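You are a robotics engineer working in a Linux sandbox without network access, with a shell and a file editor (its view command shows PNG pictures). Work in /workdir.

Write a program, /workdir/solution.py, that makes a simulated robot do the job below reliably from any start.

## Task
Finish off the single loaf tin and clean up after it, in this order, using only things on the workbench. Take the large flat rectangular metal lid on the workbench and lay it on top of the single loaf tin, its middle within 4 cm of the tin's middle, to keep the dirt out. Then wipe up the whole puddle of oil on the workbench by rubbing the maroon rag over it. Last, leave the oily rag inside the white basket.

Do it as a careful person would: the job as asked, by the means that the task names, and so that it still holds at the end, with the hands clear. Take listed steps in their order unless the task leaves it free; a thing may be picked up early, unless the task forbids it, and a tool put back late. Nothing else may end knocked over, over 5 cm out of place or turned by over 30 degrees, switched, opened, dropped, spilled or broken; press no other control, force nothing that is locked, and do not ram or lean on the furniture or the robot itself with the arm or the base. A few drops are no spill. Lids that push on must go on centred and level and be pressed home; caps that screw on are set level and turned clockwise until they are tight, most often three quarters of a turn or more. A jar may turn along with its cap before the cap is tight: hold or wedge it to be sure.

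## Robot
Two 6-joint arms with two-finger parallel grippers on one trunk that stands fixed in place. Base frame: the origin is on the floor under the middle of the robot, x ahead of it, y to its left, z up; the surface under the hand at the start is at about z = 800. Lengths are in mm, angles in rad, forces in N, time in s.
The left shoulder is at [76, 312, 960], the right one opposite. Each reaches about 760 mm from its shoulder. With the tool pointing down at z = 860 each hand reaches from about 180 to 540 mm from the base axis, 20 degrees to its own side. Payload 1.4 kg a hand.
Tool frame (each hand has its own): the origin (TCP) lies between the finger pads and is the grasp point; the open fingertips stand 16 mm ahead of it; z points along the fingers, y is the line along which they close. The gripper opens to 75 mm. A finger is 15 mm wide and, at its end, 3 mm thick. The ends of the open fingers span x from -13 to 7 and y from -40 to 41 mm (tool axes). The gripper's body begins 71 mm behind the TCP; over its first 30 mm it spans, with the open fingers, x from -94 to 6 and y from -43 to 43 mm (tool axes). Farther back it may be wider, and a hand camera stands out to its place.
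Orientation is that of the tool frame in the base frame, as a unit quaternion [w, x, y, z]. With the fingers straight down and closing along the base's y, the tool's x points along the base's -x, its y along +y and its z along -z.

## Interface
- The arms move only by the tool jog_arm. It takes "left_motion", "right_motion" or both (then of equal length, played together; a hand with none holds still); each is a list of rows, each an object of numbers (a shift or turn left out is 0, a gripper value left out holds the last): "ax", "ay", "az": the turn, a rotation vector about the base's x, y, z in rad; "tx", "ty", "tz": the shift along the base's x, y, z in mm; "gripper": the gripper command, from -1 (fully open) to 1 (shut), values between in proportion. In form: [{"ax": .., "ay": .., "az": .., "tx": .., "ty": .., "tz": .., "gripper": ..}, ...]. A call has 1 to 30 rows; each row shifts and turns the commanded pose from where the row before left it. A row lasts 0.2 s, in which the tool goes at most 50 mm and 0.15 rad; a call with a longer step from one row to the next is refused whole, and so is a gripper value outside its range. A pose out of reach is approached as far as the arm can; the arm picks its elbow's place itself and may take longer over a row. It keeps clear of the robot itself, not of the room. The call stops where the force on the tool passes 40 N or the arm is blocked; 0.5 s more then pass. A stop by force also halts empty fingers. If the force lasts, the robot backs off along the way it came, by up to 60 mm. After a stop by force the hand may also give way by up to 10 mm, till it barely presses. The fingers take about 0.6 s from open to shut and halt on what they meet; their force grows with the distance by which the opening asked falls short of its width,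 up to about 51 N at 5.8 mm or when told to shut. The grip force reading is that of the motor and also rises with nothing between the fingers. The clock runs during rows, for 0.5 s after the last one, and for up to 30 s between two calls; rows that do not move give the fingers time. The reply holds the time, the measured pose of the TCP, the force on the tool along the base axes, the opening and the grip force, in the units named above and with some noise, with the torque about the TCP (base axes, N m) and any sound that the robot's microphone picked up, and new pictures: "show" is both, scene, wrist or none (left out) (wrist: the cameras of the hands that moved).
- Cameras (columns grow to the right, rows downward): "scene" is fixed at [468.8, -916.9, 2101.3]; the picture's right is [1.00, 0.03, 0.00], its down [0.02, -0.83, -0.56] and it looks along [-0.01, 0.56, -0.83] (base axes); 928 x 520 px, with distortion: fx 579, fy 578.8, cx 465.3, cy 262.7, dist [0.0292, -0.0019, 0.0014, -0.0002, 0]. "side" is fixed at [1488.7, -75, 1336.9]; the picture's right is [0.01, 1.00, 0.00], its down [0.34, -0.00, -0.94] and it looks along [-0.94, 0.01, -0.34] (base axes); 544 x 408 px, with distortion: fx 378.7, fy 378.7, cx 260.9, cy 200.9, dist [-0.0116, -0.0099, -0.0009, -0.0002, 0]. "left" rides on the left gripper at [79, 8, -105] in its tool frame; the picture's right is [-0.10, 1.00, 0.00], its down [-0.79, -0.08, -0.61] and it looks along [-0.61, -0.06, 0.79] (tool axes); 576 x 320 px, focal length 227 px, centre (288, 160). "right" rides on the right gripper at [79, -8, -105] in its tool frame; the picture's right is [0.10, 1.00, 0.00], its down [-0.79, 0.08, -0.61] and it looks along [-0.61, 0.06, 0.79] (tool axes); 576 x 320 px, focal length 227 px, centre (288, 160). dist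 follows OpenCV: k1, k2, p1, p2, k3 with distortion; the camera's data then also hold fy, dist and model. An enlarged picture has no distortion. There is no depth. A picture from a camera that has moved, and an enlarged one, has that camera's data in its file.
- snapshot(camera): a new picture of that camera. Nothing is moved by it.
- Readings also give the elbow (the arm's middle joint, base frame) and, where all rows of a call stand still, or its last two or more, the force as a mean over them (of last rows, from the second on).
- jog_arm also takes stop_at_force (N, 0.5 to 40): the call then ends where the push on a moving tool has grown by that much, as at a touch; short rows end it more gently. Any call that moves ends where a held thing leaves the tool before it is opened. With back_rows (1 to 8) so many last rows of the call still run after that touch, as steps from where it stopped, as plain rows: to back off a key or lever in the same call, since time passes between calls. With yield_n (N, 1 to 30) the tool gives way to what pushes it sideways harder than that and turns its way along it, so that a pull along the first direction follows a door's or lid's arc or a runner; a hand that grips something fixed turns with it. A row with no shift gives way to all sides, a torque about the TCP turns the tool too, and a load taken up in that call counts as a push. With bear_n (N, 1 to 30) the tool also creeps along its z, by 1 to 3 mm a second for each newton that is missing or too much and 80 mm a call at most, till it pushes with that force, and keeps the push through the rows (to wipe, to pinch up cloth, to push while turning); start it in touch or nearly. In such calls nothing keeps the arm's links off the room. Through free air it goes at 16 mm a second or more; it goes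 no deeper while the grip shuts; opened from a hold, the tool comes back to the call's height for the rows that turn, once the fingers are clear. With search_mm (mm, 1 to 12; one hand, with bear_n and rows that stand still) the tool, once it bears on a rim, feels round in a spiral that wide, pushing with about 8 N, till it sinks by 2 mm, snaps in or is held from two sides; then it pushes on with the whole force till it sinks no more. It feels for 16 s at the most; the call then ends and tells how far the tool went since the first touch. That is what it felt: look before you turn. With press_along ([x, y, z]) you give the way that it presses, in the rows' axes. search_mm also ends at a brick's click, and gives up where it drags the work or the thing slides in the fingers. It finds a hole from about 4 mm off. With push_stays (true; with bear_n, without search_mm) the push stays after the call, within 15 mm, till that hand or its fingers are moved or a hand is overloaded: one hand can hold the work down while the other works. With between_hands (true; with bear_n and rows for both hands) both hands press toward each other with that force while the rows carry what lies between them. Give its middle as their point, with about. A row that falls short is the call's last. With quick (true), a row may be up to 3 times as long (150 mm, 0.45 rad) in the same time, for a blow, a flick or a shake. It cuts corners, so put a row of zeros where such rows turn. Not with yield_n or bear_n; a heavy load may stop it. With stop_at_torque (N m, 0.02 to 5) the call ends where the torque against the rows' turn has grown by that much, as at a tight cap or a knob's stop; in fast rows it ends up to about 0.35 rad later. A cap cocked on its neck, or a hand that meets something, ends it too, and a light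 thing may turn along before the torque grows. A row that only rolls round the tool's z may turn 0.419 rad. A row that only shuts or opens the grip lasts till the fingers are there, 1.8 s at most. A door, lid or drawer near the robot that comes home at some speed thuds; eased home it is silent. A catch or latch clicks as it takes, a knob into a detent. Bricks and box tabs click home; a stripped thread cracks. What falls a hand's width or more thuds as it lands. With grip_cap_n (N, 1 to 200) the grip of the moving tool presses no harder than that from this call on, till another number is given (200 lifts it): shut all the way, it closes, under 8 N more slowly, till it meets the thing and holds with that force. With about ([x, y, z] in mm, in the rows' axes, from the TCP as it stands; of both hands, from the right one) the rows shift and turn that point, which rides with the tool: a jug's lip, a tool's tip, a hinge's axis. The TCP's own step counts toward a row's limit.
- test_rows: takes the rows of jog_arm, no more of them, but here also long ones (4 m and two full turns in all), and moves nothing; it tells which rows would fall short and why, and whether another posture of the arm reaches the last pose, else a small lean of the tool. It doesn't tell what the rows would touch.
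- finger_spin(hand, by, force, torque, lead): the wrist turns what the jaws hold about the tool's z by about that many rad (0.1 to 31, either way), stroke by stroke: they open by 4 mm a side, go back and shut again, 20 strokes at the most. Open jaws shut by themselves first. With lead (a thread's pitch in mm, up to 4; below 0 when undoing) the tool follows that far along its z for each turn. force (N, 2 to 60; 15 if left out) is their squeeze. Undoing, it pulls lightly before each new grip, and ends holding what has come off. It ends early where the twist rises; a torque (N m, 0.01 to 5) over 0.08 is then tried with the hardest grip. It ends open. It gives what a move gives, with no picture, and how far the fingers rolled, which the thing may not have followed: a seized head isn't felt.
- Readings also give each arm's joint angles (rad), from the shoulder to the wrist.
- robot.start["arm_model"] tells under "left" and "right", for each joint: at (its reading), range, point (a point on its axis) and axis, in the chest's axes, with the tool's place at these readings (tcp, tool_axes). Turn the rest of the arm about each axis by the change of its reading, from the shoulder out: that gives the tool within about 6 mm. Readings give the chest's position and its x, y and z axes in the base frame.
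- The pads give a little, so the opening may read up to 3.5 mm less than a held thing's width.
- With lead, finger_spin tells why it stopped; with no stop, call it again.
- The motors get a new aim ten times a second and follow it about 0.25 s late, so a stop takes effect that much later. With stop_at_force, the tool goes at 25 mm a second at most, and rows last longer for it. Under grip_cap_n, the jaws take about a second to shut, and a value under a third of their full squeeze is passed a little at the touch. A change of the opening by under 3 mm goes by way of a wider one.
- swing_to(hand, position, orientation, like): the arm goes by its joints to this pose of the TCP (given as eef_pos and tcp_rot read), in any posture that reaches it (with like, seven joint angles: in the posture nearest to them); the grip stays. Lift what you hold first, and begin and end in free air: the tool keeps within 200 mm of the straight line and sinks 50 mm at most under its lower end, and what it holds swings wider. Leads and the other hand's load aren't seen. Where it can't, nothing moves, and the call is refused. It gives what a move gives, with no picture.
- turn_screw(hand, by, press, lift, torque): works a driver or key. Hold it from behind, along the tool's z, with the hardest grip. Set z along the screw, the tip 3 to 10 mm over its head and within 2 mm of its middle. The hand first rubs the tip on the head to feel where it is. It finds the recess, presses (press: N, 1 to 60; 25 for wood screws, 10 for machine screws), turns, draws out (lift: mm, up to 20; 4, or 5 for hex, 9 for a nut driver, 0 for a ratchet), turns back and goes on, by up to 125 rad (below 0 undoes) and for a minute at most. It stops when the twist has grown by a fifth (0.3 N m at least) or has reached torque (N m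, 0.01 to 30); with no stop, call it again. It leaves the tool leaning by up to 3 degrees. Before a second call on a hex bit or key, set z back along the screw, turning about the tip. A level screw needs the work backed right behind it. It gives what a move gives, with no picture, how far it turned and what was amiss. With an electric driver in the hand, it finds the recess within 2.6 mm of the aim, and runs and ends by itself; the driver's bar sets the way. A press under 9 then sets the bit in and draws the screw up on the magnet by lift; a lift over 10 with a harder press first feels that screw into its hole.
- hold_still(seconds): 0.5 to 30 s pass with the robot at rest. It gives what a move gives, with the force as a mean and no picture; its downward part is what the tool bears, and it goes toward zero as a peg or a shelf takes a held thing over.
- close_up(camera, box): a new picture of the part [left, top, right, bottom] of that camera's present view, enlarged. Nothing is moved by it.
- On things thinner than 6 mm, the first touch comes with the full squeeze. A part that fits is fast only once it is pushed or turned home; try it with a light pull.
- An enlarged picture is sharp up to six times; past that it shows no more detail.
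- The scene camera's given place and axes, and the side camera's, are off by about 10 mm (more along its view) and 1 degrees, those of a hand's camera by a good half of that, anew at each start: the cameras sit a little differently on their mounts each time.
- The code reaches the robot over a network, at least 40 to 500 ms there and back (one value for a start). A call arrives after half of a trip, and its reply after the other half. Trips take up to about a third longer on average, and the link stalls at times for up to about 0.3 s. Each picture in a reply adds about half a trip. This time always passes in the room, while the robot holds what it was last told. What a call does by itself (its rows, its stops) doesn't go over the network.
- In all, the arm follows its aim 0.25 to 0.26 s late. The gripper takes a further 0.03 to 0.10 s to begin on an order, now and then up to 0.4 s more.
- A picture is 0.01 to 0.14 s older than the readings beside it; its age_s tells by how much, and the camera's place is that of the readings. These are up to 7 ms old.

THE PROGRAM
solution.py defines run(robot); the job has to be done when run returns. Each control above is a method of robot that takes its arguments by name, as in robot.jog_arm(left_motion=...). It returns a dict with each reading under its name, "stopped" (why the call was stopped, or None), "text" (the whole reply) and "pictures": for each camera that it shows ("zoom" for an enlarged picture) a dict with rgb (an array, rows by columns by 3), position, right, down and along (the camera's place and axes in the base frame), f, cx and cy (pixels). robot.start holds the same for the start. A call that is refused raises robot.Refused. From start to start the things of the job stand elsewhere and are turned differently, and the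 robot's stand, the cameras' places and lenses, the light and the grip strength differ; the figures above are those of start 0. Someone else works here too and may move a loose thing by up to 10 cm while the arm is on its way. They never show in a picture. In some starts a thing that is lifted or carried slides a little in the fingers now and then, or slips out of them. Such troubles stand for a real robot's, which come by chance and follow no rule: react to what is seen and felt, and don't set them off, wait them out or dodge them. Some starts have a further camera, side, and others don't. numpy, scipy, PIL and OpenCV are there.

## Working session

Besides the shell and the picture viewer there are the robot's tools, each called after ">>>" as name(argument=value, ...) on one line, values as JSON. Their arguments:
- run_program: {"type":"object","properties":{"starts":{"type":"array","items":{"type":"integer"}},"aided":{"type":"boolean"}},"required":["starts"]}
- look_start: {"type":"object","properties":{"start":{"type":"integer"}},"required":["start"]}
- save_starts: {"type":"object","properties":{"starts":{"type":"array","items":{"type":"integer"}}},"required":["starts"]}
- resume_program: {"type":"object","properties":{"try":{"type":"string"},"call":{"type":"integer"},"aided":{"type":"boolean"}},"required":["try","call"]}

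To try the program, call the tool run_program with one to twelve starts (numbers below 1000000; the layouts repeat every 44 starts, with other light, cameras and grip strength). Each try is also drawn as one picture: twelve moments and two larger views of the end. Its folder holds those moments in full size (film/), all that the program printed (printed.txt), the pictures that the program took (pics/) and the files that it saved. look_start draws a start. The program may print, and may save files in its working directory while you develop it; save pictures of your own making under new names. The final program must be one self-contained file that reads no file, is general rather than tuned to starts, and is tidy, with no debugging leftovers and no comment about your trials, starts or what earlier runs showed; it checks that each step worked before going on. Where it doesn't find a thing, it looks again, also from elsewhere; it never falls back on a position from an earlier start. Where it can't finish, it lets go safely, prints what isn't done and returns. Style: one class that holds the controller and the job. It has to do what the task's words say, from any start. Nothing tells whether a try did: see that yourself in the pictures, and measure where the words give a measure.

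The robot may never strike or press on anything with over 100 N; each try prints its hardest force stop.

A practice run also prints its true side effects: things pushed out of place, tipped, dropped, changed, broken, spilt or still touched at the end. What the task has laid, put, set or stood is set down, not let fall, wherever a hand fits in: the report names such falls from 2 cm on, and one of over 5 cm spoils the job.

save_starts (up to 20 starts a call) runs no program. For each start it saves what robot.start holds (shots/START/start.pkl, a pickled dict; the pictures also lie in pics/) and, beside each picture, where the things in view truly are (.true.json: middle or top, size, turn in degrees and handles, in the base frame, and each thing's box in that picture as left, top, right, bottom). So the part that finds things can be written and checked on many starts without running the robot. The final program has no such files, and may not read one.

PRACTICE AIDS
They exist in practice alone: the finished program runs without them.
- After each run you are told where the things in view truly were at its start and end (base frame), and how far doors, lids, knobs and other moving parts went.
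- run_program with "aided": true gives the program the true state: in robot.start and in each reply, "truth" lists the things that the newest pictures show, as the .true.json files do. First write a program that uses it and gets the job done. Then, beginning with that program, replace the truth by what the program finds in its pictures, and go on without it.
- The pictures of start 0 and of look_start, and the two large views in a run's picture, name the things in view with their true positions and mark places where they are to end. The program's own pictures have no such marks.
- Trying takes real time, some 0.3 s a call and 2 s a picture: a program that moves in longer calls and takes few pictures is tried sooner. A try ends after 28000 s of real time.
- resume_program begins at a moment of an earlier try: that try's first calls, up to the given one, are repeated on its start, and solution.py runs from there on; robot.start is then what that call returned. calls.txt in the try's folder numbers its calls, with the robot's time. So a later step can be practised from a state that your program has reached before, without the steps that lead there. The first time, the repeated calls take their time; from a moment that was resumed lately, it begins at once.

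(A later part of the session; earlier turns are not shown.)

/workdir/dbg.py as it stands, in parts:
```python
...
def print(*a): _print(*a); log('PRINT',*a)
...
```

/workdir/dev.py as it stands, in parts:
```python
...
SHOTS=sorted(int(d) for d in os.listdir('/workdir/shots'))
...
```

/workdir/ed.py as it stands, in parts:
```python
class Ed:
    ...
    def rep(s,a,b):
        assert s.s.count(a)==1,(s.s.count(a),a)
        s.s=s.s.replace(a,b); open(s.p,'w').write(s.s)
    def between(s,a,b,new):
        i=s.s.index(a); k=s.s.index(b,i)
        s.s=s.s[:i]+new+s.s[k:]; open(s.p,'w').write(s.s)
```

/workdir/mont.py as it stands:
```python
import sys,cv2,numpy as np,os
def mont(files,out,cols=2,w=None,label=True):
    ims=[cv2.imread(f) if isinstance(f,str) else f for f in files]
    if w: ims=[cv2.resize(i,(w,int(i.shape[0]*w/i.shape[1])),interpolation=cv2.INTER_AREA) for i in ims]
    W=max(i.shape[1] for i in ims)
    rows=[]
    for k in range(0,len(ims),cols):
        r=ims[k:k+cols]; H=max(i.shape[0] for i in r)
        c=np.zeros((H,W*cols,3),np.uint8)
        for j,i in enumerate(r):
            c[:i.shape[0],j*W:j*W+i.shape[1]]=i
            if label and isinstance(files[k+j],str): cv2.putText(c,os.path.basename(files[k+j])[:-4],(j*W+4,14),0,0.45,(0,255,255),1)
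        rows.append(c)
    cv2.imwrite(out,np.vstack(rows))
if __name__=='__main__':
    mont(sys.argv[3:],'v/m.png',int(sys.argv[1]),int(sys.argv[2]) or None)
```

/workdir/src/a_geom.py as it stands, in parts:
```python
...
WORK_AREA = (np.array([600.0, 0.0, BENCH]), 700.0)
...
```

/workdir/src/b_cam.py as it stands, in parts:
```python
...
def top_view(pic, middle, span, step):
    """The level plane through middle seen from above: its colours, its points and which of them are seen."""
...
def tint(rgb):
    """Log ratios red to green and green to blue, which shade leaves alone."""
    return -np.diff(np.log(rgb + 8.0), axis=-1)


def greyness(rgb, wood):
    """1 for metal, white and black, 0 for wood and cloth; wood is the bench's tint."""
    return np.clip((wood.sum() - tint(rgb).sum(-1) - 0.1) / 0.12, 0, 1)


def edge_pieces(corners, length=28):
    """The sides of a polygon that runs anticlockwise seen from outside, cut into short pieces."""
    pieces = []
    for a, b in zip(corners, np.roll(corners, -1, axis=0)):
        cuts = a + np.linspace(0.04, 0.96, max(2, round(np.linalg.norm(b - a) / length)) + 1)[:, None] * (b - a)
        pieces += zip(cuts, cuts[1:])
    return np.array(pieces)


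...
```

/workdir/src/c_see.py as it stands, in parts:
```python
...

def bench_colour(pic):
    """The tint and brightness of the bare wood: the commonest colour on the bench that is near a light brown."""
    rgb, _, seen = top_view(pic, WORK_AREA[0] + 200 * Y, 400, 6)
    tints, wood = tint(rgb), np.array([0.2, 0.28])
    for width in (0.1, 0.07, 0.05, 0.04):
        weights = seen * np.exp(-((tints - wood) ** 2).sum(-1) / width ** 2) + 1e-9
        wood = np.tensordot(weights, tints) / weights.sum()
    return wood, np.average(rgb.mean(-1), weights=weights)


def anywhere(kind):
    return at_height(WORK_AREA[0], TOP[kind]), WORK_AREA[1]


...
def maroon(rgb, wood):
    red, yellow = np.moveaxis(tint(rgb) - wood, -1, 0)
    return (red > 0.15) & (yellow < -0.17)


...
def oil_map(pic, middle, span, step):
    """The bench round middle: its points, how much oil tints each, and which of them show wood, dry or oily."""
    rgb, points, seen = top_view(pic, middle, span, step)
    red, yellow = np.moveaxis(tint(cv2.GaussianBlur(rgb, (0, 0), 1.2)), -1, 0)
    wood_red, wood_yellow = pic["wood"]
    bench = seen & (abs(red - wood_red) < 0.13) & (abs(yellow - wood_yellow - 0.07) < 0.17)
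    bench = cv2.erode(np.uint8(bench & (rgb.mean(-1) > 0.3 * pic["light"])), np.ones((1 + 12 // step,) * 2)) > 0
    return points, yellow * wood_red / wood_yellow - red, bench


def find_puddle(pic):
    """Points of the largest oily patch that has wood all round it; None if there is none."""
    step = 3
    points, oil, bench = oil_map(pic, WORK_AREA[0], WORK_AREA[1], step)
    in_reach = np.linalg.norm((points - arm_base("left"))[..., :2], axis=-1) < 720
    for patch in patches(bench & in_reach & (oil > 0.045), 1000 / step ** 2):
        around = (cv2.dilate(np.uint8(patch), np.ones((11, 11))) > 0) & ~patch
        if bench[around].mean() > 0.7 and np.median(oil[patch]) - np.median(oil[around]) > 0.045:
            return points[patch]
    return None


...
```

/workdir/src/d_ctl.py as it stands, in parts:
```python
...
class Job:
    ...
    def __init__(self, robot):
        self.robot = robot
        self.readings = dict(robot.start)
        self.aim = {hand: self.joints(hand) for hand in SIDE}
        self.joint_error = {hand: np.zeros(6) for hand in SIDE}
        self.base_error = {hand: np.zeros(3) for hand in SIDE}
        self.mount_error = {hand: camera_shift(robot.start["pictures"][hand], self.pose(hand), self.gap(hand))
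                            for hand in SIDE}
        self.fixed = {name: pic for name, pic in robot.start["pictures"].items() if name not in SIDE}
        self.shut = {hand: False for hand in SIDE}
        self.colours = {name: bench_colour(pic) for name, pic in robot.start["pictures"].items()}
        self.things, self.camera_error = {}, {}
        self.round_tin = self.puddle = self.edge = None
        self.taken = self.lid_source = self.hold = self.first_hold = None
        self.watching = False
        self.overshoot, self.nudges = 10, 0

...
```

View /workdir/v/m.png

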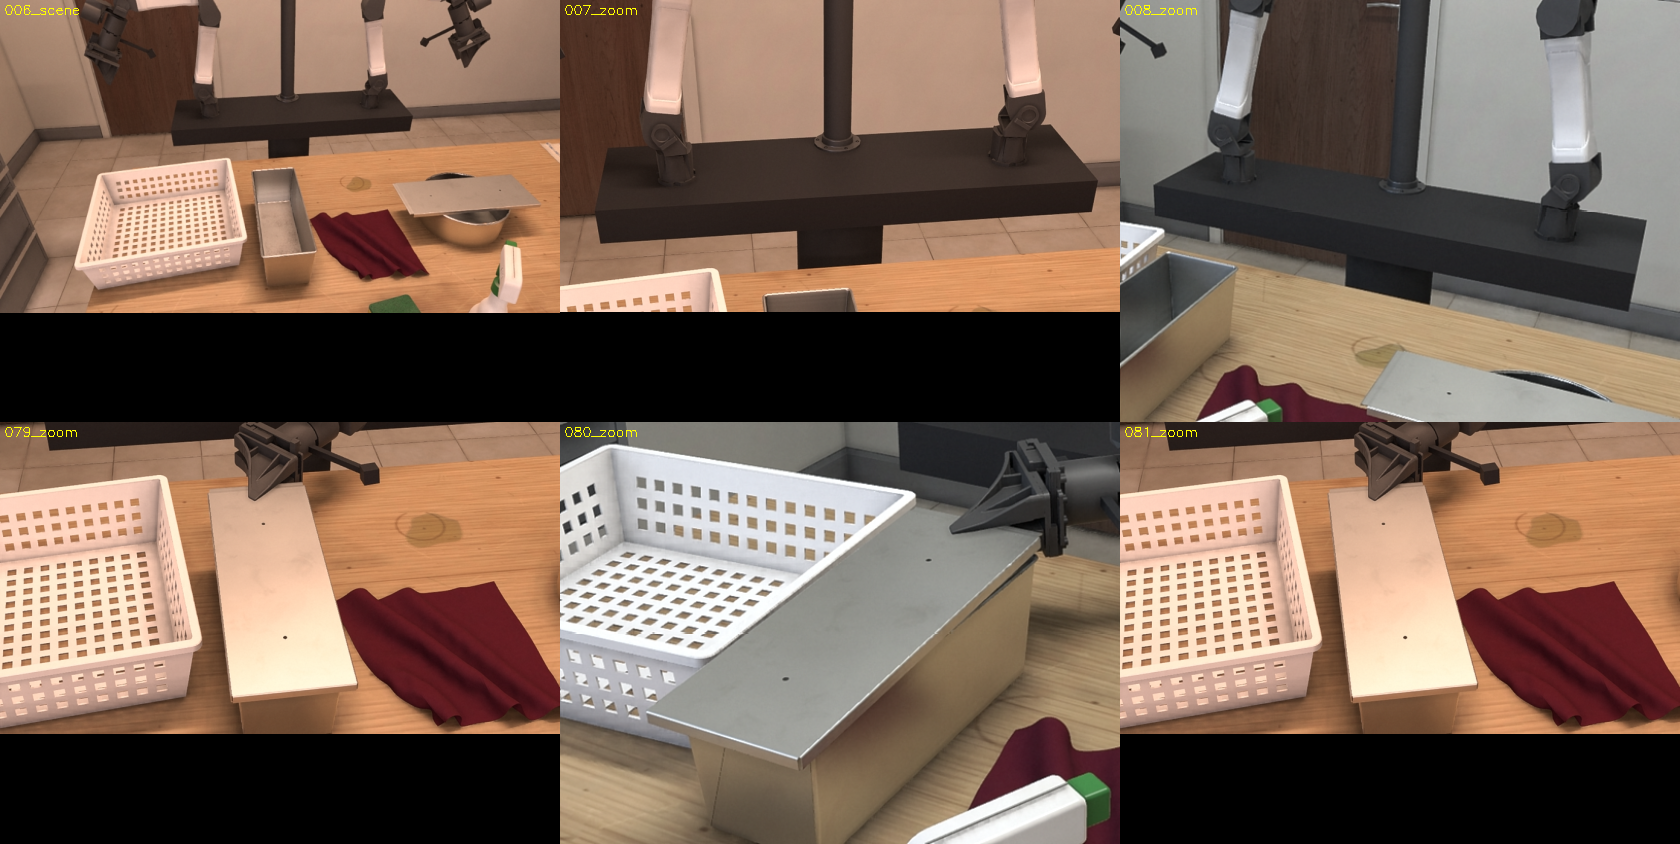

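```bash
cd /workdir && cat > ld.py <<'EOF'
from dev import *
def load(f):
    j=json.load(open(f[:-4]+'.json')); p={k:(np.array(v,float) if isinstance(v,list) else v) for k,v in j.items()}
    p['rgb']=cv2.imread(f)[...,::-1].copy(); return p
def all_starts():
    S={}
    for d in sorted(glob.glob('/workdir/runs/*_start*')):
        if os.path.exists(d+'/pics/000_scene.png') and d.split('start')[1].isdigit(): S.setdefault(int(d.split('start')[1]),d+'/pics')
    for n in SHOTS: S[n]=f'/workdir/shots/{n}/pics'
    return S
EOF
python3 - <<'EOF'
from ld import *
np.set_printoptions(precision=3)
for c in ('scene','side','left','right'):
    p=load(f'runs/028_start40/pics/000_{c}.png'); print(c,bench_colour(p))
p=load('runs/028_start40/pics/006_scene.png'); r=p['rgb'].astype(np.float32); k=r.shape[1]/560
for n,(x,y) in dict(wood=(400,165),wood2=(330,295),lid=(480,195),basket=(150,168),floor=(90,150),wall=(330,40),beam=(320,110),link=(376,40)).items():
    c=r[int(y*k)-2:int(y*k)+3,int(x*k)-2:int(x*k)+3].mean((0,1)); print(n,c,tint(c))
print(len(all_starts()), os.listdir('/workdir/shots/%d/pics'%SHOTS[0]))
EOF
cat sv.py
```

```text
scene (array([0.23 , 0.185]), np.float64(128.7280050344415))
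side (array([0.157, 0.248]), np.float64(129.92801201600207))
left (array([0.177, 0.228]), np.float64(121.54797626581926))
right (array([0.191, 0.272]), np.float64(145.69421750257752))
wood [214.36 146.92  97.68] [0.361 0.382]
wood2 [211.32 146.64 100.48] [0.349 0.355]
lid [178.32 144.   121.08] [0.204 0.163]
basket [223.28 189.8  163.08] [0.156 0.145]
floor [147.92 113.44  90.76] [0.25  0.207]
wall [186.48 150.28 128.64] [0.206 0.147]
beam [62.08 48.64 42.16] [0.213 0.121]
link [207.52 167.04 149.44] [0.208 0.106]
113 ['000_scene.png', '000_left.json', '000_left.png', '000_side.true.json', '000_scene.json', '000_scene.true.json', '000_right.true.json', '000_right.png', '000_left.true.json', '000_side.json', '000_right.json', '000_side.png']
# survey regression over recorded runs
import sys,os
os.environ['OMP_NUM_THREADS']='1'; os.environ['OPENBLAS_NUM_THREADS']='1'
from dev import *
import dev
cv2.setNumThreads(1)
from multiprocessing import Pool
NOSIDE='noside' in sys.argv
def load(name):
    f=f'/workdir/v/sv_{name}.pkl'
    if not os.path.exists(f):
        s,C=pickle.load(open(f'/workdir/runs/{name}/rec.pkl','rb'))
        k=[i for i,c in enumerate(C) if c[0]=='close_up' and c[1]['camera']=='side'][0]
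        pickle.dump((s,C[:k+4],k),open(f,'wb'))
    s,C,k=pickle.load(open(f,'rb'))
    for _,_,r in C:
        for p in r.get('pictures',{}).values(): p['rgb']=cv2.imdecode(p['rgb'],1)
    return s,C,k
def one(name):
    s,C,k=load(name)
    if NOSIDE: s['pictures'].pop('side')
    class R:
        start=s; Refused=RuntimeError
        def snapshot(_,camera): return C[4][2]
        def close_up(_,camera,box):
            return min((c for c in C if c[0]=='close_up' and c[1]['camera']==camera),key=lambda c:abs(np.subtract(c[1]['box'],box)).sum())[2]
    j=Job(R())
    for c in C[:4]: j.readings.update(c[2])
    j.park=lambda h:None
    j.locate=lambda k:j.things[k]
    S=[]
    f=dev.fit_edges
    def fe(v,sp):
        r=f(v,sp)
        if any(x[1]=='beam' for x in v): S.extend(int(100*x) for x in r[1])
        return r
    dev.fit_edges=fe
    import time; t=time.time()
    j.survey(); dev.fit_edges=f
    T={t['name']:t for r in [s]+[c[2] for c in C] for t in r.get('truth',[])}
    e=np.array([(j.things[k][0]-T[NAME[k]]['centre'])[:2] for k in ('lid','tin','basket')]) if T else np.zeros((3,2))
    return name,e,S,[deg(v) for v in j.camera_error.values()],time.time()-t
if __name__=='__main__':
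    names={}
    for d in sorted(os.listdir('runs')):
        if d>='014' and os.path.exists(f'runs/{d}/rec.pkl') and d.split('start')[1].isdigit() and 'noside' not in open(f'runs/{d}/log.txt').read(): names.setdefault(d.split('start')[1],d)
    R=Pool(os.cpu_count()).map(one,list(names.values()))
    R.sort(key=lambda r:-abs(r[1]).max())
    for r in R[:int(sys.argv[1])]: print(r[0],r[1].ravel(),r[2],*r[3])
    E=np.array([r[1] for r in R]); print(len(R),'rms',np.sqrt((E**2).mean(0)).ravel(),'median abs',np.median(abs(E),0).ravel(),'time',np.mean([r[4] for r in R]))
    print('max cam err',abs(np.array([np.concatenate(r[3]) for r in R])).max(0))
```

```bash
cd /workdir && cat > bc.py <<'EOF'
from ld import *
np.set_printoptions(precision=2)
S=all_starts()
def modes(pic,whole=False):
    if whole: rgb=cv2.GaussianBlur(pic['rgb'].astype(np.float32),(0,0),1.5)[::3,::3]; seen=np.ones(rgb.shape[:2],bool)
    else: rgb,_,seen=top_view(pic,WORK_AREA[0]+200*Y,400,6)
    t=tint(rgb)[seen]; bins=np.arange(-0.405,0.8,0.01)
    H=np.histogram2d(*t.T,[bins,bins])[0]/len(t)
    H=cv2.GaussianBlur(H,(0,0),2.5)*2*np.pi*2.5**2
    P=np.argwhere((H==cv2.dilate(H,np.ones((5,5))))&(H>0.015)); P=sorted(map(tuple,P),key=lambda p:-H[p])
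    return [(np.array(p)*0.01-0.4,H[p]) for p in P],seen.sum()
R=[]
for n,d in S.items():
    for c in ('scene','side','left','right'):
        f=f'{d}/000_{c}.png'
        if not os.path.exists(f): print('missing',n,c); continue
        p=load(f); M,cnt=modes(p); w,l=bench_colour(p)
        R.append((n,c,w,l,M,cnt))
        if np.linalg.norm(M[0][0]-w)>0.04: print(n,c,cnt,w,int(l),[(m,round(float(h),2)) for m,h in M[:4]])
for c in ('scene','side','left','right'):
    W=np.array([np.r_[r[2],r[3]] for r in R if r[1]==c]); print(c,W.mean(0),W.std(0),W.min(0),W.max(0),np.corrcoef(W[:,:2].T)[0,1])
EOF
python3 bc.py | cut -c1-220 | sed 's/array//g' | tail -70
```

```text
671 right 5989 [0.18 0.22] 102 [(([0.03, 0.  ]), 0.42), (([0.18, 0.22]), 0.23)]
720 right 5995 [0.2  0.22] 114 [(([ 0.02, -0.03]), 0.3), (([0.2 , 0.22]), 0.07)]
813 right 6186 [0.22 0.24] 81 [(([0.06, 0.02]), 0.31), (([0.21, 0.24]), 0.12)]
858 right 6227 [0.17 0.27] 106 [(([0.01, 0.03]), 0.31), (([0.17, 0.26]), 0.08)]
904 right 5945 [0.23 0.3 ] 116 [(([0.07, 0.05]), 0.3), (([0.23, 0.31]), 0.25)]
1032 left 8249 [0.2  0.22] 164 [(([0.05, 0.01]), 0.19), (([0.2 , 0.22]), 0.17), (([0.15, 0.12]), 0.1)]
1032 right 5785 [0.23 0.26] 120 [(([ 0.06, -0.01]), 0.36), (([0.23, 0.27]), 0.06)]
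1131 left 11753 [0.17 0.24] 115 [(([0.02, 0.02]), 0.2), (([0.17, 0.24]), 0.2)]
1131 right 7508 [0.24 0.28] 131 [(([0.12, 0.1 ]), 0.23), (([0.24, 0.28]), 0.23)]
1172 left 11829 [0.15 0.25] 122 [(([0.03, 0.05]), 0.21), (([0.15, 0.25]), 0.18)]
1172 right 4587 [0.2  0.24] 117 [(([0.02, 0.03]), 0.47), (([0.2 , 0.24]), 0.03)]
1239 left 8405 [0.19 0.25] 124 [(([0.04, 0.04]), 0.23), (([0.19, 0.26]), 0.14), (([0.14, 0.14]), 0.1)]
1278 right 5782 [0.18 0.21] 115 [(([ 0.  , -0.03]), 0.36), (([0.18, 0.21]), 0.11), (([0.09, 0.08]), 0.03)]
119868 left 12348 [0.21 0.27] 142 [(([0.06, 0.05]), 0.28), (([0.21, 0.27]), 0.22)]
119868 right 4496 [0.18 0.2 ] 105 [(([0.05, 0.01]), 0.41)]
182357 left 8756 [0.17 0.21] 145 [(([0.03, 0.02]), 0.23), (([0.18, 0.22]), 0.15), (([0.12, 0.11]), 0.11)]
182357 right 5862 [0.19 0.24] 128 [(([0.03, 0.02]), 0.42), (([0.19, 0.24]), 0.07)]
221392 left 11751 [0.23 0.31] 134 [(([0.1 , 0.11]), 0.22), (([0.23, 0.32]), 0.18)]
221392 right 4534 [0.17 0.22] 101 [(([0.07, 0.09]), 0.42), (([0.24, 0.3 ]), 0.02)]
331279 left 7983 [0.22 0.28] 141 [(([0.07, 0.08]), 0.2), (([0.22, 0.28]), 0.17), (([0.14, 0.14]), 0.1)]
351034 left 8430 [0.14 0.19] 118 [(([-0.03, -0.03]), 0.23), (([0.14, 0.19]), 0.2), (([ 0.79, -0.27]), 0.02)]
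351034 right 6116 [0.15 0.19] 110 [(([-0.02, -0.03]), 0.42), (([0.15, 0.19]), 0.09)]
363011 right 5963 [0.19 0.26] 104 [(([0.04, 0.02]), 0.35), (([0.19, 0.26]), 0.27)]
657982 left 8333 [0.15 0.22] 107 [(([-0.02, -0.01]), 0.23), (([0.16, 0.22]), 0.16)]
657982 right 3855 [0.2  0.26] 81 [(([0.03, 0.  ]), 0.42), (([0.2 , 0.26]), 0.07)]
874786 left 8421 [0.12 0.2 ] 114 [(([-0.05, -0.03]), 0.28), (([0.12, 0.2 ]), 0.2)]
874786 right 5849 [0.16 0.24] 105 [(([-0.02,  0.  ]), 0.51), (([0.16, 0.23]), 0.08)]
19654 right 6291 [0.14 0.2 ] 102 [(([-0.01, -0.02]), 0.54), (([0.14, 0.2 ]), 0.05)]
38340 right 5871 [0.2  0.25] 106 [(([0.02, 0.01]), 0.25), (([0.21, 0.25]), 0.11)]
527856 left 8057 [0.18 0.22] 143 [(([0.05, 0.04]), 0.17), (([0.19, 0.23]), 0.15), (([0.14, 0.14]), 0.11)]
527856 right 5429 [0.14 0.17] 122 [(([0.04, 0.01]), 0.5)]
685364 right 5971 [0.19 0.27] 105 [(([0.03, 0.02]), 0.34), (([0.19, 0.26]), 0.08)]
746684 left 8352 [0.19 0.23] 122 [(([0.05, 0.02]), 0.18), (([0.19, 0.23]), 0.16), (([0.13, 0.09]), 0.12)]
746684 right 5937 [0.22 0.27] 130 [(([0.08, 0.04]), 0.3), (([0.22, 0.27]), 0.14)]
753663 right 7393 [0.17 0.25] 121 [(([0.02, 0.01]), 0.19), (([0.16, 0.24]), 0.18)]
855862 left 8556 [0.2  0.24] 153 [(([0.06, 0.06]), 0.16), (([0.2 , 0.25]), 0.16)]
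233800 left 12011 [0.21 0.27] 120 [(([0.1, 0.1]), 0.22), (([0.21, 0.28]), 0.16)]
233800 right 4595 [0.16 0.23] 121 [(([0.  , 0.02]), 0.53), (([0.16, 0.23]), 0.07)]
423700 right 5880 [0.23 0.31] 135 [(([0.07, 0.07]), 0.31), (([0.23, 0.31]), 0.22)]
539162 left 8334 [0.18 0.24] 183 [(([0.05, 0.06]), 0.23), (([0.2 , 0.26]), 0.12), (([0.15, 0.17]), 0.11)]
539162 right 6311 [0.18 0.26] 128 [(([0.03, 0.02]), 0.38), (([0.18, 0.26]), 0.04)]
653636 right 6050 [0.18 0.24] 124 [(([0.02, 0.01]), 0.24), (([0.18, 0.24]), 0.15)]
901604 left 9270 [0.19 0.23] 155 [(([0.05, 0.05]), 0.19), (([0.19, 0.24]), 0.17), (([0.12, 0.11]), 0.12), (([ 0.  , -0.06]), 0.04)]
901604 right 6022 [0.2  0.28] 115 [(([0.05, 0.03]), 0.36), (([0.21, 0.29]), 0.1), (([0.16, 0.19]), 0.06)]
33 right 5434 [0.2  0.24] 112 [(([0.06, 0.02]), 0.28), (([-0.04, -0.09]), 0.14), (([0.21, 0.25]), 0.06)]
36 left 8060 [0.16 0.22] 124 [(([0.01, 0.01]), 0.17), (([0.16, 0.23]), 0.15), (([0.1 , 0.09]), 0.08), (([-0.05, -0.09]), 0.03)]
36 right 5808 [0.16 0.22] 94 [(([0.02, 0.01]), 0.53)]
37 right 4338 [0.11 0.15] 101 [(([0.01, 0.02]), 0.62), (([0.1 , 0.14]), 0.03)]
38 left 8578 [0.19 0.26] 127 [(([0.07, 0.08]), 0.19), (([0.19, 0.26]), 0.18), (([0.01, 0.01]), 0.12), (([0.15, 0.16]), 0.1)]
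38 right 6207 [0.21 0.28] 88 [(([0.05, 0.06]), 0.34), (([0.21, 0.28]), 0.08), (([0.15, 0.18]), 0.05)]
39 left 8367 [0.19 0.25] 153 [(([0.05, 0.05]), 0.2), (([0.2 , 0.25]), 0.2)]
40 scene 16235 [0.23 0.19] 128 [(([0.37, 0.38]), 0.35), (([0.21, 0.16]), 0.16)]
40 left 8399 [0.18 0.23] 121 [(([0.03, 0.03]), 0.19), (([0.18, 0.23]), 0.18), (([0.13, 0.12]), 0.11)]
42 left 7919 [0.18 0.25] 143 [(([0.02, 0.05]), 0.19), (([0.18, 0.26]), 0.16), (([0.12, 0.15]), 0.09)]
13 left 12091 [0.16 0.25] 142 [(([0.02, 0.05]), 0.23), (([0.16, 0.24]), 0.23)]
20 right 5722 [0.15 0.23] 85 [(([-0.02, -0.02]), 0.52), (([0.15, 0.24]), 0.06)]
25 right 6099 [0.19 0.27] 109 [(([0.03, 0.02]), 0.3), (([0.19, 0.28]), 0.19)]
30 left 8354 [0.2  0.22] 138 [(([0.07, 0.04]), 0.17), (([0.21, 0.24]), 0.15), (([0.13, 0.09]), 0.13), (([0.18, 0.17]), 0.13)]
30 right 5776 [0.2  0.25] 104 [(([0.05, 0.01]), 0.46), (([0.2 , 0.24]), 0.05)]
44 right 6392 [0.18 0.26] 108 [(([0.01, 0.02]), 0.48), (([0.18, 0.26]), 0.12)]
134 right 6223 [0.2  0.24] 135 [(([0.05, 0.01]), 0.35), (([0.2 , 0.24]), 0.1), (([0.14, 0.12]), 0.03)]
1323 left 8391 [0.2  0.25] 123 [(([0.05, 0.03]), 0.22), (([0.2 , 0.25]), 0.16), (([0.14, 0.12]), 0.09)]
4404 left 8905 [0.17 0.22] 141 [(([0.02, 0.01]), 0.21), (([0.17, 0.22]), 0.14), (([0.1 , 0.07]), 0.11)]
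4404 right 5911 [0.18 0.21] 135 [(([ 0.03, -0.02]), 0.29), (([0.18, 0.21]), 0.13)]
440006 left 8310 [0.21 0.25] 134 [(([0.1 , 0.08]), 0.17), (([0.22, 0.26]), 0.16), (([0.04, 0.02]), 0.15)]
440006 right 3670 [0.17 0.29] 96 [(([0.  , 0.02]), 0.38), (([0.17, 0.29]), 0.04)]
scene [  0.19   0.26 130.49] [ 0.03  0.03 15.08] [ 0.09  0.18 95.29] [  0.26   0.35 180.23] 0.7109716883143209
side [  0.2    0.26 127.45] [ 0.04  0.03 13.28] [  0.08   0.17 101.09] [  0.29   0.33 179.69] 0.8030047000233677
left [  0.18   0.24 132.98] [ 0.03  0.03 15.47] [ 0.11  0.18 99.98] [  0.29   0.33 183.42] 0.7081386953312034
right [  0.19   0.25 125.53] [ 0.03  0.04 20.19] [ 0.11  0.13 81.23] [  0.25   0.32 167.6 ] 0.7556920953085449
```

>>> save_starts(starts=[84,128,172,5001,5002,5003,5004,5005,5006,5008,5009,5010,5011,5012,5014,5015,5016,5017,5018,5019])

```text
shots/84: start.pkl, pics/000_scene.true.json, pics/000_right.true.json, pics/000_left.true.json, pics/000_side.true.json
shots/128: start.pkl, pics/000_scene.true.json, pics/000_right.true.json, pics/000_left.true.json, pics/000_side.true.json
shots/172: start.pkl, pics/000_scene.true.json, pics/000_right.true.json, pics/000_left.true.json, pics/000_side.true.json
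shots/5001: start.pkl, pics/000_scene.true.json, pics/000_right.true.json, pics/000_left.true.json, pics/000_side.true.json
shots/5002: start.pkl, pics/000_scene.true.json, pics/000_right.true.json, pics/000_left.true.json, pics/000_side.true.json
shots/5003: start.pkl, pics/000_scene.true.json, pics/000_right.true.json, pics/000_left.true.json, pics/000_side.true.json
shots/5004: start.pkl, pics/000_scene.true.json, pics/000_right.true.json, pics/000_left.true.json, pics/000_side.true.json
shots/5005: start.pkl, pics/000_scene.true.json, pics/000_right.true.json, pics/000_left.true.json, pics/000_side.true.json
shots/5006: start.pkl, pics/000_scene.true.json, pics/000_right.true.json, pics/000_left.true.json, pics/000_side.true.json
shots/5008: start.pkl, pics/000_scene.true.json, pics/000_right.true.json, pics/000_left.true.json, pics/000_side.true.json
shots/5009: start.pkl, pics/000_scene.true.json, pics/000_right.true.json, pics/000_left.true.json, pics/000_side.true.json
shots/5010: start.pkl, pics/000_scene.true.json, pics/000_right.true.json, pics/000_left.true.json, pics/000_side.true.json
shots/5011: start.pkl, pics/000_scene.true.json, pics/000_right.true.json, pics/000_left.true.json, pics/000_side.true.json
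shots/5012: start.pkl, pics/000_scene.true.json, pics/000_right.true.json, pics/000_left.true.json, pics/000_side.true.json
shots/5014: start.pkl, pics/000_scene.true.json, pics/000_right.true.json, pics/000_left.true.json, pics/000_side.true.json
shots/5015: start.pkl, pics/000_scene.true.json, pics/000_right.true.json, pics/000_left.true.json, pics/000_side.true.json
shots/5016: start.pkl, pics/000_scene.true.json, pics/000_right.true.json, pics/000_left.true.json, pics/000_side.true.json
shots/5017: start.pkl, pics/000_scene.true.json, pics/000_right.true.json, pics/000_left.true.json, pics/000_side.true.json
shots/5018: start.pkl, pics/000_scene.true.json, pics/000_right.true.json, pics/000_left.true.json, pics/000_side.true.json
shots/5019: start.pkl, pics/000_scene.true.json, pics/000_right.true.json, pics/000_left.true.json, pics/000_side.true.json
```

```bash
cd /workdir && cp -r src src_v3 && cat ed.py && python3 - <<'EOF'
import numpy as np
r=np.random.default_rng(77)
c=[int(n) for n in r.integers(6000,999999,200) if n%44 not in (15,19,35,41)]
for k in range(6): print(c[20*k:20*k+20])
EOF
grep -n 'wood\|"light"' src/*.py
```

```text
class Ed:
    def __init__(s,p): s.p='/workdir/'+p; s.s=open(s.p).read()
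    def rep(s,a,b):
        assert s.s.count(a)==1,(s.s.count(a),a)
        s.s=s.s.replace(a,b); open(s.p,'w').write(s.s)
    def between(s,a,b,new):
        i=s.s.index(a); k=s.s.index(b,i)
        s.s=s.s[:i]+new+s.s[k:]; open(s.p,'w').write(s.s)
[65430, 787215, 636902, 553864, 796650, 248424, 865845, 338446, 968586, 322777, 361452, 393812, 330552, 802492, 192306, 96256, 377382, 215209, 792574, 731159]
[760118, 740157, 606350, 971237, 135963, 773362, 363685, 676482, 871579, 455436, 978263, 209310, 708937, 147428, 165907, 47023, 879250, 188375, 166923, 461618]
[343350, 263392, 357102, 336066, 391823, 639944, 121278, 551592, 190394, 552874, 756373, 344236, 81395, 964277, 396376, 461497, 8823, 729411, 92328, 375633]
[40016, 691814, 813202, 339706, 211046, 58761, 812329, 938246, 438060, 801712, 418028, 445297, 831057, 672767, 721449, 974424, 811118, 212225, 643278, 112295]
[744226, 468269, 981362, 166360, 662958, 23069, 112436, 315805, 447815, 273647, 76607, 370666, 887387, 770985, 165667, 477268, 785245, 921589, 235691, 11347]
[262873, 196855, 147117, 504311, 818806, 604934, 155265, 787001, 650591, 890805, 863287, 972257, 263735, 753418, 627027, 122474, 690529, 373803, 435102, 997036]
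src/a_geom.py:19:WOOD_MARK = 60  # mm^2: an oil-coloured speck up to this size that no rubbing removes is a mark in the wood
src/b_cam.py:49:def greyness(rgb, wood):
src/b_cam.py:50:    """1 for metal, white and black, 0 for wood and cloth; wood is the bench's tint."""
src/b_cam.py:51:    return np.clip((wood.sum() - tint(rgb).sum(-1) - 0.1) / 0.12, 0, 1)
src/b_cam.py:76:    grey = greyness(profile, pic["wood"])
src/b_cam.py:77:    level = np.log((profile.mean(-1) + 25) / (pic["light"] + 25))
src/c_see.py:58:    """The tint and brightness of the bare wood: the commonest colour on the bench that is near a light brown."""
src/c_see.py:60:    tints, wood = tint(rgb), np.array([0.2, 0.28])
src/c_see.py:62:        weights = seen * np.exp(-((tints - wood) ** 2).sum(-1) / width ** 2) + 1e-9
src/c_see.py:63:        wood = np.tensordot(weights, tints) / weights.sum()
src/c_see.py:64:    return wood, np.average(rgb.mean(-1), weights=weights)
src/c_see.py:76:    grey = greyness(rgb, pic["wood"])
src/c_see.py:77:    level = np.log((rgb.mean(-1) + 25) / (pic["light"] + 25))
src/c_see.py:102:def maroon(rgb, wood):
src/c_see.py:103:    red, yellow = np.moveaxis(tint(rgb) - wood, -1, 0)
src/c_see.py:117:    mask = cv2.medianBlur(np.uint8(maroon(rgb, pic["wood"]) & seen), 5)
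src/c_see.py:127:    """The bench round middle: its points, how much oil tints each, and which of them show wood, dry or oily."""
src/c_see.py:130:    wood_red, wood_yellow = pic["wood"]
src/c_see.py:131:    bench = seen & (abs(red - wood_red) < 0.13) & (abs(yellow - wood_yellow - 0.07) < 0.17)
src/c_see.py:132:    bench = cv2.erode(np.uint8(bench & (rgb.mean(-1) > 0.3 * pic["light"])), np.ones((1 + 12 // step,) * 2)) > 0
src/c_see.py:133:    return points, yellow * wood_red / wood_yellow - red, bench
src/c_see.py:137:    """Points of the largest oily patch that has wood all round it; None if there is none."""
src/d_ctl.py:165:        return dict(pic, wood=self.colours[camera][0], light=self.colours[camera][1], camera=camera)
```

>>> save_starts(starts=[65430,787215,636902,553864,796650,248424,865845,338446,968586,322777,361452,393812,330552,802492,192306,96256,377382,215209,792574,731159])

```text
shots/65430: start.pkl, pics/000_scene.true.json, pics/000_right.true.json, pics/000_left.true.json, pics/000_side.true.json
shots/787215: start.pkl, pics/000_scene.true.json, pics/000_right.true.json, pics/000_left.true.json, pics/000_side.true.json
shots/636902: start.pkl, pics/000_scene.true.json, pics/000_right.true.json, pics/000_left.true.json, pics/000_side.true.json
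shots/553864: start.pkl, pics/000_scene.true.json, pics/000_right.true.json, pics/000_left.true.json, pics/000_side.true.json
shots/796650: start.pkl, pics/000_scene.true.json, pics/000_right.true.json, pics/000_left.true.json, pics/000_side.true.json
shots/248424: start.pkl, pics/000_scene.true.json, pics/000_right.true.json, pics/000_left.true.json, pics/000_side.true.json
shots/865845: start.pkl, pics/000_scene.true.json, pics/000_right.true.json, pics/000_left.true.json, pics/000_side.true.json
shots/338446: start.pkl, pics/000_scene.true.json, pics/000_right.true.json, pics/000_left.true.json, pics/000_side.true.json
shots/968586: start.pkl, pics/000_scene.true.json, pics/000_right.true.json, pics/000_left.true.json, pics/000_side.true.json
shots/322777: start.pkl, pics/000_scene.true.json, pics/000_right.true.json, pics/000_left.true.json, pics/000_side.true.json
shots/361452: start.pkl, pics/000_scene.true.json, pics/000_right.true.json, pics/000_left.true.json, pics/000_side.true.json
shots/393812: start.pkl, pics/000_scene.true.json, pics/000_right.true.json, pics/000_left.true.json, pics/000_side.true.json
shots/330552: start.pkl, pics/000_scene.true.json, pics/000_right.true.json, pics/000_left.true.json, pics/000_side.true.json
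shots/802492: start.pkl, pics/000_scene.true.json, pics/000_right.true.json, pics/000_left.true.json, pics/000_side.true.json
shots/192306: start.pkl, pics/000_scene.true.json, pics/000_right.true.json, pics/000_left.true.json, pics/000_side.true.json
shots/96256: start.pkl, pics/000_scene.true.json, pics/000_right.true.json, pics/000_left.true.json, pics/000_side.true.json
shots/377382: start.pkl, pics/000_scene.true.json, pics/000_right.true.json, pics/000_left.true.json, pics/000_side.true.json
shots/215209: start.pkl, pics/000_scene.true.json, pics/000_right.true.json, pics/000_left.true.json, pics/000_side.true.json
shots/792574: start.pkl, pics/000_scene.true.json, pics/000_right.true.json, pics/000_left.true.json, pics/000_side.true.json
shots/731159: start.pkl, pics/000_scene.true.json, pics/000_right.true.json, pics/000_left.true.json, pics/000_side.true.json
```

>>> save_starts(starts=[760118,740157,606350,971237,135963,773362,363685,676482,871579,455436,978263,209310,708937,147428,165907,47023,879250,188375,166923,461618])

```text
shots/760118: start.pkl, pics/000_scene.true.json, pics/000_right.true.json, pics/000_left.true.json, pics/000_side.true.json
shots/740157: start.pkl, pics/000_scene.true.json, pics/000_right.true.json, pics/000_left.true.json, pics/000_side.true.json
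shots/606350: start.pkl, pics/000_scene.true.json, pics/000_right.true.json, pics/000_left.true.json, pics/000_side.true.json
shots/971237: start.pkl, pics/000_scene.true.json, pics/000_right.true.json, pics/000_left.true.json, pics/000_side.true.json
shots/135963: start.pkl, pics/000_scene.true.json, pics/000_right.true.json, pics/000_left.true.json, pics/000_side.true.json
shots/773362: start.pkl, pics/000_scene.true.json, pics/000_right.true.json, pics/000_left.true.json, pics/000_side.true.json
shots/363685: start.pkl, pics/000_scene.true.json, pics/000_right.true.json, pics/000_left.true.json, pics/000_side.true.json
shots/676482: start.pkl, pics/000_scene.true.json, pics/000_right.true.json, pics/000_left.true.json, pics/000_side.true.json
shots/871579: start.pkl, pics/000_scene.true.json, pics/000_right.true.json, pics/000_left.true.json, pics/000_side.true.json
shots/455436: start.pkl, pics/000_scene.true.json, pics/000_right.true.json, pics/000_left.true.json, pics/000_side.true.json
shots/978263: start.pkl, pics/000_scene.true.json, pics/000_right.true.json, pics/000_left.true.json, pics/000_side.true.json
shots/209310: start.pkl, pics/000_scene.true.json, pics/000_right.true.json, pics/000_left.true.json, pics/000_side.true.json
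shots/708937: start.pkl, pics/000_scene.true.json, pics/000_right.true.json, pics/000_left.true.json, pics/000_side.true.json
shots/147428: start.pkl, pics/000_scene.true.json, pics/000_right.true.json, pics/000_left.true.json, pics/000_side.true.json
shots/165907: start.pkl, pics/000_scene.true.json, pics/000_right.true.json, pics/000_left.true.json, pics/000_side.true.json
shots/47023: start.pkl, pics/000_scene.true.json, pics/000_right.true.json, pics/000_left.true.json, pics/000_side.true.json
shots/879250: start.pkl, pics/000_scene.true.json, pics/000_right.true.json, pics/000_left.true.json, pics/000_side.true.json
shots/188375: start.pkl, pics/000_scene.true.json, pics/000_right.true.json, pics/000_left.true.json, pics/000_side.true.json
shots/166923: start.pkl, pics/000_scene.true.json, pics/000_right.true.json, pics/000_left.true.json, pics/000_side.true.json
shots/461618: start.pkl, pics/000_scene.true.json, pics/000_right.true.json, pics/000_left.true.json, pics/000_side.true.json
```

>>> save_starts(starts=[343350,263392,357102,336066,391823,639944,121278,551592,190394,552874,756373,344236,81395,964277,396376,461497,8823,729411,92328,375633])

```text
shots/343350: start.pkl, pics/000_scene.true.json, pics/000_right.true.json, pics/000_left.true.json, pics/000_side.true.json
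shots/263392: start.pkl, pics/000_scene.true.json, pics/000_right.true.json, pics/000_left.true.json, pics/000_side.true.json
shots/357102: start.pkl, pics/000_scene.true.json, pics/000_right.true.json, pics/000_left.true.json, pics/000_side.true.json
shots/336066: start.pkl, pics/000_scene.true.json, pics/000_right.true.json, pics/000_left.true.json, pics/000_side.true.json
shots/391823: start.pkl, pics/000_scene.true.json, pics/000_right.true.json, pics/000_left.true.json, pics/000_side.true.json
shots/639944: start.pkl, pics/000_scene.true.json, pics/000_right.true.json, pics/000_left.true.json, pics/000_side.true.json
shots/121278: start.pkl, pics/000_scene.true.json, pics/000_right.true.json, pics/000_left.true.json, pics/000_side.true.json
shots/551592: start.pkl, pics/000_scene.true.json, pics/000_right.true.json, pics/000_left.true.json, pics/000_side.true.json
shots/190394: start.pkl, pics/000_scene.true.json, pics/000_right.true.json, pics/000_left.true.json, pics/000_side.true.json
shots/552874: start.pkl, pics/000_scene.true.json, pics/000_right.true.json, pics/000_left.true.json, pics/000_side.true.json
shots/756373: start.pkl, pics/000_scene.true.json, pics/000_right.true.json, pics/000_left.true.json, pics/000_side.true.json
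shots/344236: start.pkl, pics/000_scene.true.json, pics/000_right.true.json, pics/000_left.true.json, pics/000_side.true.json
shots/81395: start.pkl, pics/000_scene.true.json, pics/000_right.true.json, pics/000_left.true.json, pics/000_side.true.json
shots/964277: start.pkl, pics/000_scene.true.json, pics/000_right.true.json, pics/000_left.true.json, pics/000_side.true.json
shots/396376: start.pkl, pics/000_scene.true.json, pics/000_right.true.json, pics/000_left.true.json, pics/000_side.true.json
shots/461497: start.pkl, pics/000_scene.true.json, pics/000_right.true.json, pics/000_left.true.json, pics/000_side.true.json
shots/8823: start.pkl, pics/000_scene.true.json, pics/000_right.true.json, pics/000_left.true.json, pics/000_side.true.json
shots/729411: start.pkl, pics/000_scene.true.json, pics/000_right.true.json, pics/000_left.true.json, pics/000_side.true.json
shots/92328: start.pkl, pics/000_scene.true.json, pics/000_right.true.json, pics/000_left.true.json, pics/000_side.true.json
shots/375633: start.pkl, pics/000_scene.true.json, pics/000_right.true.json, pics/000_left.true.json, pics/000_side.true.json
```

>>> save_starts(starts=[40016,691814,813202,339706,211046,58761,812329,938246,438060,801712,418028,445297,831057,672767,721449,974424,811118,212225,643278,112295])

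```text
shots/40016: start.pkl, pics/000_scene.true.json, pics/000_right.true.json, pics/000_left.true.json, pics/000_side.true.json
shots/691814: start.pkl, pics/000_scene.true.json, pics/000_right.true.json, pics/000_left.true.json, pics/000_side.true.json
shots/813202: start.pkl, pics/000_scene.true.json, pics/000_right.true.json, pics/000_left.true.json, pics/000_side.true.json
shots/339706: start.pkl, pics/000_scene.true.json, pics/000_right.true.json, pics/000_left.true.json, pics/000_side.true.json
shots/211046: start.pkl, pics/000_scene.true.json, pics/000_right.true.json, pics/000_left.true.json, pics/000_side.true.json
shots/58761: start.pkl, pics/000_scene.true.json, pics/000_right.true.json, pics/000_left.true.json, pics/000_side.true.json
shots/812329: start.pkl, pics/000_scene.true.json, pics/000_right.true.json, pics/000_left.true.json, pics/000_side.true.json
shots/938246: start.pkl, pics/000_scene.true.json, pics/000_right.true.json, pics/000_left.true.json, pics/000_side.true.json
shots/438060: start.pkl, pics/000_scene.true.json, pics/000_right.true.json, pics/000_left.true.json, pics/000_side.true.json
shots/801712: start.pkl, pics/000_scene.true.json, pics/000_right.true.json, pics/000_left.true.json, pics/000_side.true.json
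shots/418028: start.pkl, pics/000_scene.true.json, pics/000_right.true.json, pics/000_left.true.json, pics/000_side.true.json
shots/445297: start.pkl, pics/000_scene.true.json, pics/000_right.true.json, pics/000_left.true.json, pics/000_side.true.json
shots/831057: start.pkl, pics/000_scene.true.json, pics/000_right.true.json, pics/000_left.true.json, pics/000_side.true.json
shots/672767: start.pkl, pics/000_scene.true.json, pics/000_right.true.json, pics/000_left.true.json, pics/000_side.true.json
shots/721449: start.pkl, pics/000_scene.true.json, pics/000_right.true.json, pics/000_left.true.json, pics/000_side.true.json
shots/974424: start.pkl, pics/000_scene.true.json, pics/000_right.true.json, pics/000_left.true.json, pics/000_side.true.json
shots/811118: start.pkl, pics/000_scene.true.json, pics/000_right.true.json, pics/000_left.true.json, pics/000_side.true.json
shots/212225: start.pkl, pics/000_scene.true.json, pics/000_right.true.json, pics/000_left.true.json, pics/000_side.true.json
shots/643278: start.pkl, pics/000_scene.true.json, pics/000_right.true.json, pics/000_left.true.json, pics/000_side.true.json
shots/112295: start.pkl, pics/000_scene.true.json, pics/000_right.true.json, pics/000_left.true.json, pics/000_side.true.json
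```

```bash
cd /workdir && python3 - <<'EOF'
from ed import Ed
a,b,c,d=(Ed('src/'+f) for f in ('a_geom.py','b_cam.py','c_see.py','d_ctl.py'))
a.rep('''WOOD_MARK = 60''','''WOOD = np.array([162.0, 132.0, 100.0])  # the bench's colour, to which every camera's pictures are balanced
WOOD_MARK = 60''')
b.between('def greyness','def edge_pieces','''def greyness(rgb):
    """1 for metal, white and black, 0 for wood and cloth."""
    return np.clip(((tint(WOOD) - tint(rgb)).sum(-1) - 0.1) / 0.12, 0, 1)


def brightness(rgb):
    """Log ratio of a colour's brightness to the wood's."""
    return np.log((rgb.mean(-1) + 25) / (WOOD.mean() + 25))


''')
b.rep('''    grey = greyness(profile, pic["wood"])
    level = np.log((profile.mean(-1) + 25) / (pic["light"] + 25))
''','''    grey, level = greyness(profile), brightness(profile)
''')
c.between('def bench_colour','def anywhere','''def colour_gain(pic):
    """Factors for red, green and blue that take out a camera's colour cast and bring the bench to its colour.

    Whatever the cast, the wood is the common colour on the bench that is a step browner than the room's greys.
    """
    def commonness(tints):
        return cv2.GaussianBlur(np.histogram2d(*tints.reshape(-1, 2).T, bins)[0], (0, 0), 3)

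    bins = np.arange(-0.4, 0.9, 0.01)
    rgb, _, seen = top_view(pic, WORK_AREA[0] + 200 * Y, 400, 6)
    tints = tint(rgb[seen])
    pairs = np.sqrt(commonness(tints)) * commonness(tint(cv2.blur(pic["rgb"], (5, 5))) + 0.85 * tint(WOOD))
    wood = bins[np.argwhere(pairs == pairs.max())[0]]
    for _ in range(4):
        weights = np.exp(-((tints - wood) ** 2).sum(-1) / 0.04 ** 2) + 1e-12
        wood = np.average(tints, axis=0, weights=weights)
    return np.float32(WOOD / np.average(rgb[seen], axis=0, weights=weights))


''')
c.rep('''    grey = greyness(rgb, pic["wood"])
    level = np.log((rgb.mean(-1) + 25) / (pic["light"] + 25))
''','''    grey, level = greyness(rgb), brightness(rgb)
''')
c.rep('''def maroon(rgb, wood):
    red, yellow = np.moveaxis(tint(rgb) - wood, -1, 0)''','''def maroon(rgb):
    red, yellow = np.moveaxis(tint(rgb) - tint(WOOD), -1, 0)''')
c.rep('maroon(rgb, pic["wood"])','maroon(rgb)')
c.between('    red, yellow = np.moveaxis(tint(cv2.GaussianBlur','def find_puddle','''    red, yellow = np.moveaxis(tint(cv2.GaussianBlur(rgb, (0, 0), 1.2)) - tint(WOOD), -1, 0)
    bench = seen & (abs(red) < 0.13) & (abs(yellow - 0.07) < 0.17) & (rgb.mean(-1) > 0.3 * WOOD.mean())
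    return points, 0.74 * yellow - red, cv2.erode(np.uint8(bench), np.ones((1 + 12 // step,) * 2)) > 0


''')
d.rep('self.colours = {name: bench_colour(pic)','self.gain = {name: colour_gain(pic)')
d.rep('dict(pic, wood=self.colours[camera][0], light=self.colours[camera][1], camera=camera)','dict(pic, rgb=pic["rgb"] * self.gain[camera], camera=camera)')
EOF
cat > bc2.py <<'EOF'
import os
os.environ['OMP_NUM_THREADS']='1'; os.environ['OPENBLAS_NUM_THREADS']='1'
from ld import *
cv2.setNumThreads(1)
np.set_printoptions(precision=2)
g={}; exec(''.join(open('src_v3/'+f).read() for f in ('a_geom.py','b_cam.py','c_see.py')),g)
S=all_starts()
def one(a):
    n,c=a; p=load(f'{S[n]}/000_{c}.png'); col=WOOD/colour_gain(p); w,l=g['bench_colour'](p)
    y=p['rgb'].astype(np.float32).mean(-1)
    noise=np.median(abs(y-cv2.GaussianBlur(y,(0,0),1.5)))
    gr=np.hypot(*np.gradient(y)); gr2=np.hypot(*np.gradient(cv2.GaussianBlur(y,(0,0),3)))
    return n,c,tint(col),col.mean(),w,noise,np.percentile(gr,99.5)/np.percentile(gr2,99),(p['rgb'].max(-1)>250).mean(),p['f']
from multiprocessing import Pool
R=Pool(os.cpu_count()).map(one,[(n,c) for n in S for c in ('scene','side','left','right')])
pickle.dump(R,open('v/bc.pkl','wb'))
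print(len(R))
for r in R:
    if np.linalg.norm(r[2]-r[4])>0.025 or np.linalg.norm(r[2]-tint(WOOD))>0.135 or not 85<r[3]<178: print(r[0],r[1],r[2],int(r[3]),'old',r[4])
for c in ('scene','side','left','right'):
    Q=[r for r in R if r[1]==c]
    for k,name in ((5,'noise'),(6,'sharp'),(7,'clip')):
        v=np.array([r[k] for r in Q]); o=np.argsort(v); print(c,name,np.percentile(v,[0,2,50,98,100]),Q[o[0]][0],Q[o[-1]][0],Q[o[-2]][0])
EOF
python3 bc2.py
```

```text
852
32 right [0.13 0.14] 107 old [0.13 0.13]
487 left [0.25 0.29] 121 old [0.24 0.26]
813 right [0.21 0.24] 81 old [0.22 0.24]
119868 right [0.22 0.25] 99 old [0.18 0.2 ]
221392 right [0.24 0.3 ] 120 old [0.17 0.22]
657982 right [0.2  0.26] 81 old [0.2  0.26]
746684 side [0.07 0.18] 109 old [0.08 0.17]
539162 left [0.19 0.26] 174 old [0.18 0.24]
718131 scene [0.18 0.22] 180 old [0.19 0.22]
37 right [0.16 0.23] 111 old [0.11 0.15]
40 scene [0.37 0.38] 133 old [0.23 0.19]
84 left [0.25 0.31] 165 old [0.23 0.28]
5004 right [0.18 0.21] 101 old [0.17 0.18]
5009 right [0.17 0.23] 119 old [0.16 0.21]
96256 right [0.2  0.27] 55 old [0.2  0.27]
147428 right [0.19 0.22] 60 old [0.19 0.21]
322777 right [0.2  0.24] 144 old [0.14 0.17]
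361452 right [0.18 0.28] 93 old [0.15 0.23]
393812 right [0.16 0.25] 75 old [0.16 0.25]
418028 right [0.15 0.24] 56 old [0.15 0.23]
455436 right [0.23 0.26] 51 old [0.22 0.24]
756373 left [0.15 0.25] 181 old [0.15 0.25]
938246 right [0.17 0.23] 196 old [0.17 0.23]
974424 right [0.23 0.32] 82 old [0.22 0.31]
scene noise [0.86 0.93 1.42 2.28 2.54] 461497 901604 6
scene sharp [3.65 3.8  4.61 5.82 6.25] 44 114689 708937
scene clip [0.   0.   0.   0.07 0.11] 0 718131 147428
side noise [0.89 0.91 1.51 2.29 2.43] 24 532 30
side sharp [3.84 3.88 4.64 5.45 5.82] 66243 27 484441
side clip [0.   0.   0.   0.03 0.38] 31 8902 13
left noise [0.84 1.02 1.49 2.28 2.55] 904 121278 361452
left sharp [2.82 2.88 4.01 5.54 5.94] 26 553864 172
left clip [0.   0.   0.   0.03 0.52] 1 84 756373
right noise [0.81 0.93 1.48 2.24 2.38] 455436 423700 221392
right sharp [3.   3.12 4.55 6.19 6.58] 30 729411 325569
right clip [0.   0.   0.   0.07 0.13] 4 938246 17796
```

```bash
cd /workdir && python3 - <<'EOF'
from ld import *
R=pickle.load(open('v/bc.pkl','rb')); S=all_starts()
R.sort(key=lambda r:-r[7]); print([(r[0],r[1],round(float(r[7]),2)) for r in R[:14]])
L=[(r[0],r[1]) for r in R[:7]]+[(96256,'right'),(455436,'right')]
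ims=[]
for n,c in L:
    im=cv2.imread(f'{S[n]}/000_{c}.png'); k=min(460/im.shape[1],260/im.shape[0]); im=cv2.resize(im,None,fx=k,fy=k,interpolation=cv2.INTER_AREA); cv2.putText(im,f'{n} {c}',(3,13),0,.5,(255,0,0)); ims.append(im)
mont(ims,'v/m.png',3)
EOF
```

```text
[(84, 'left', 0.52), (8902, 'side', 0.38), (756373, 'left', 0.15), (539162, 'left', 0.14), (938246, 'right', 0.13), (718131, 'scene', 0.11), (147428, 'scene', 0.11), (17796, 'right', 0.09), (1032, 'scene', 0.09), (423700, 'right', 0.08), (880007, 'scene', 0.08), (3, 'scene', 0.07), (33, 'right', 0.07), (539162, 'right', 0.07)]
```

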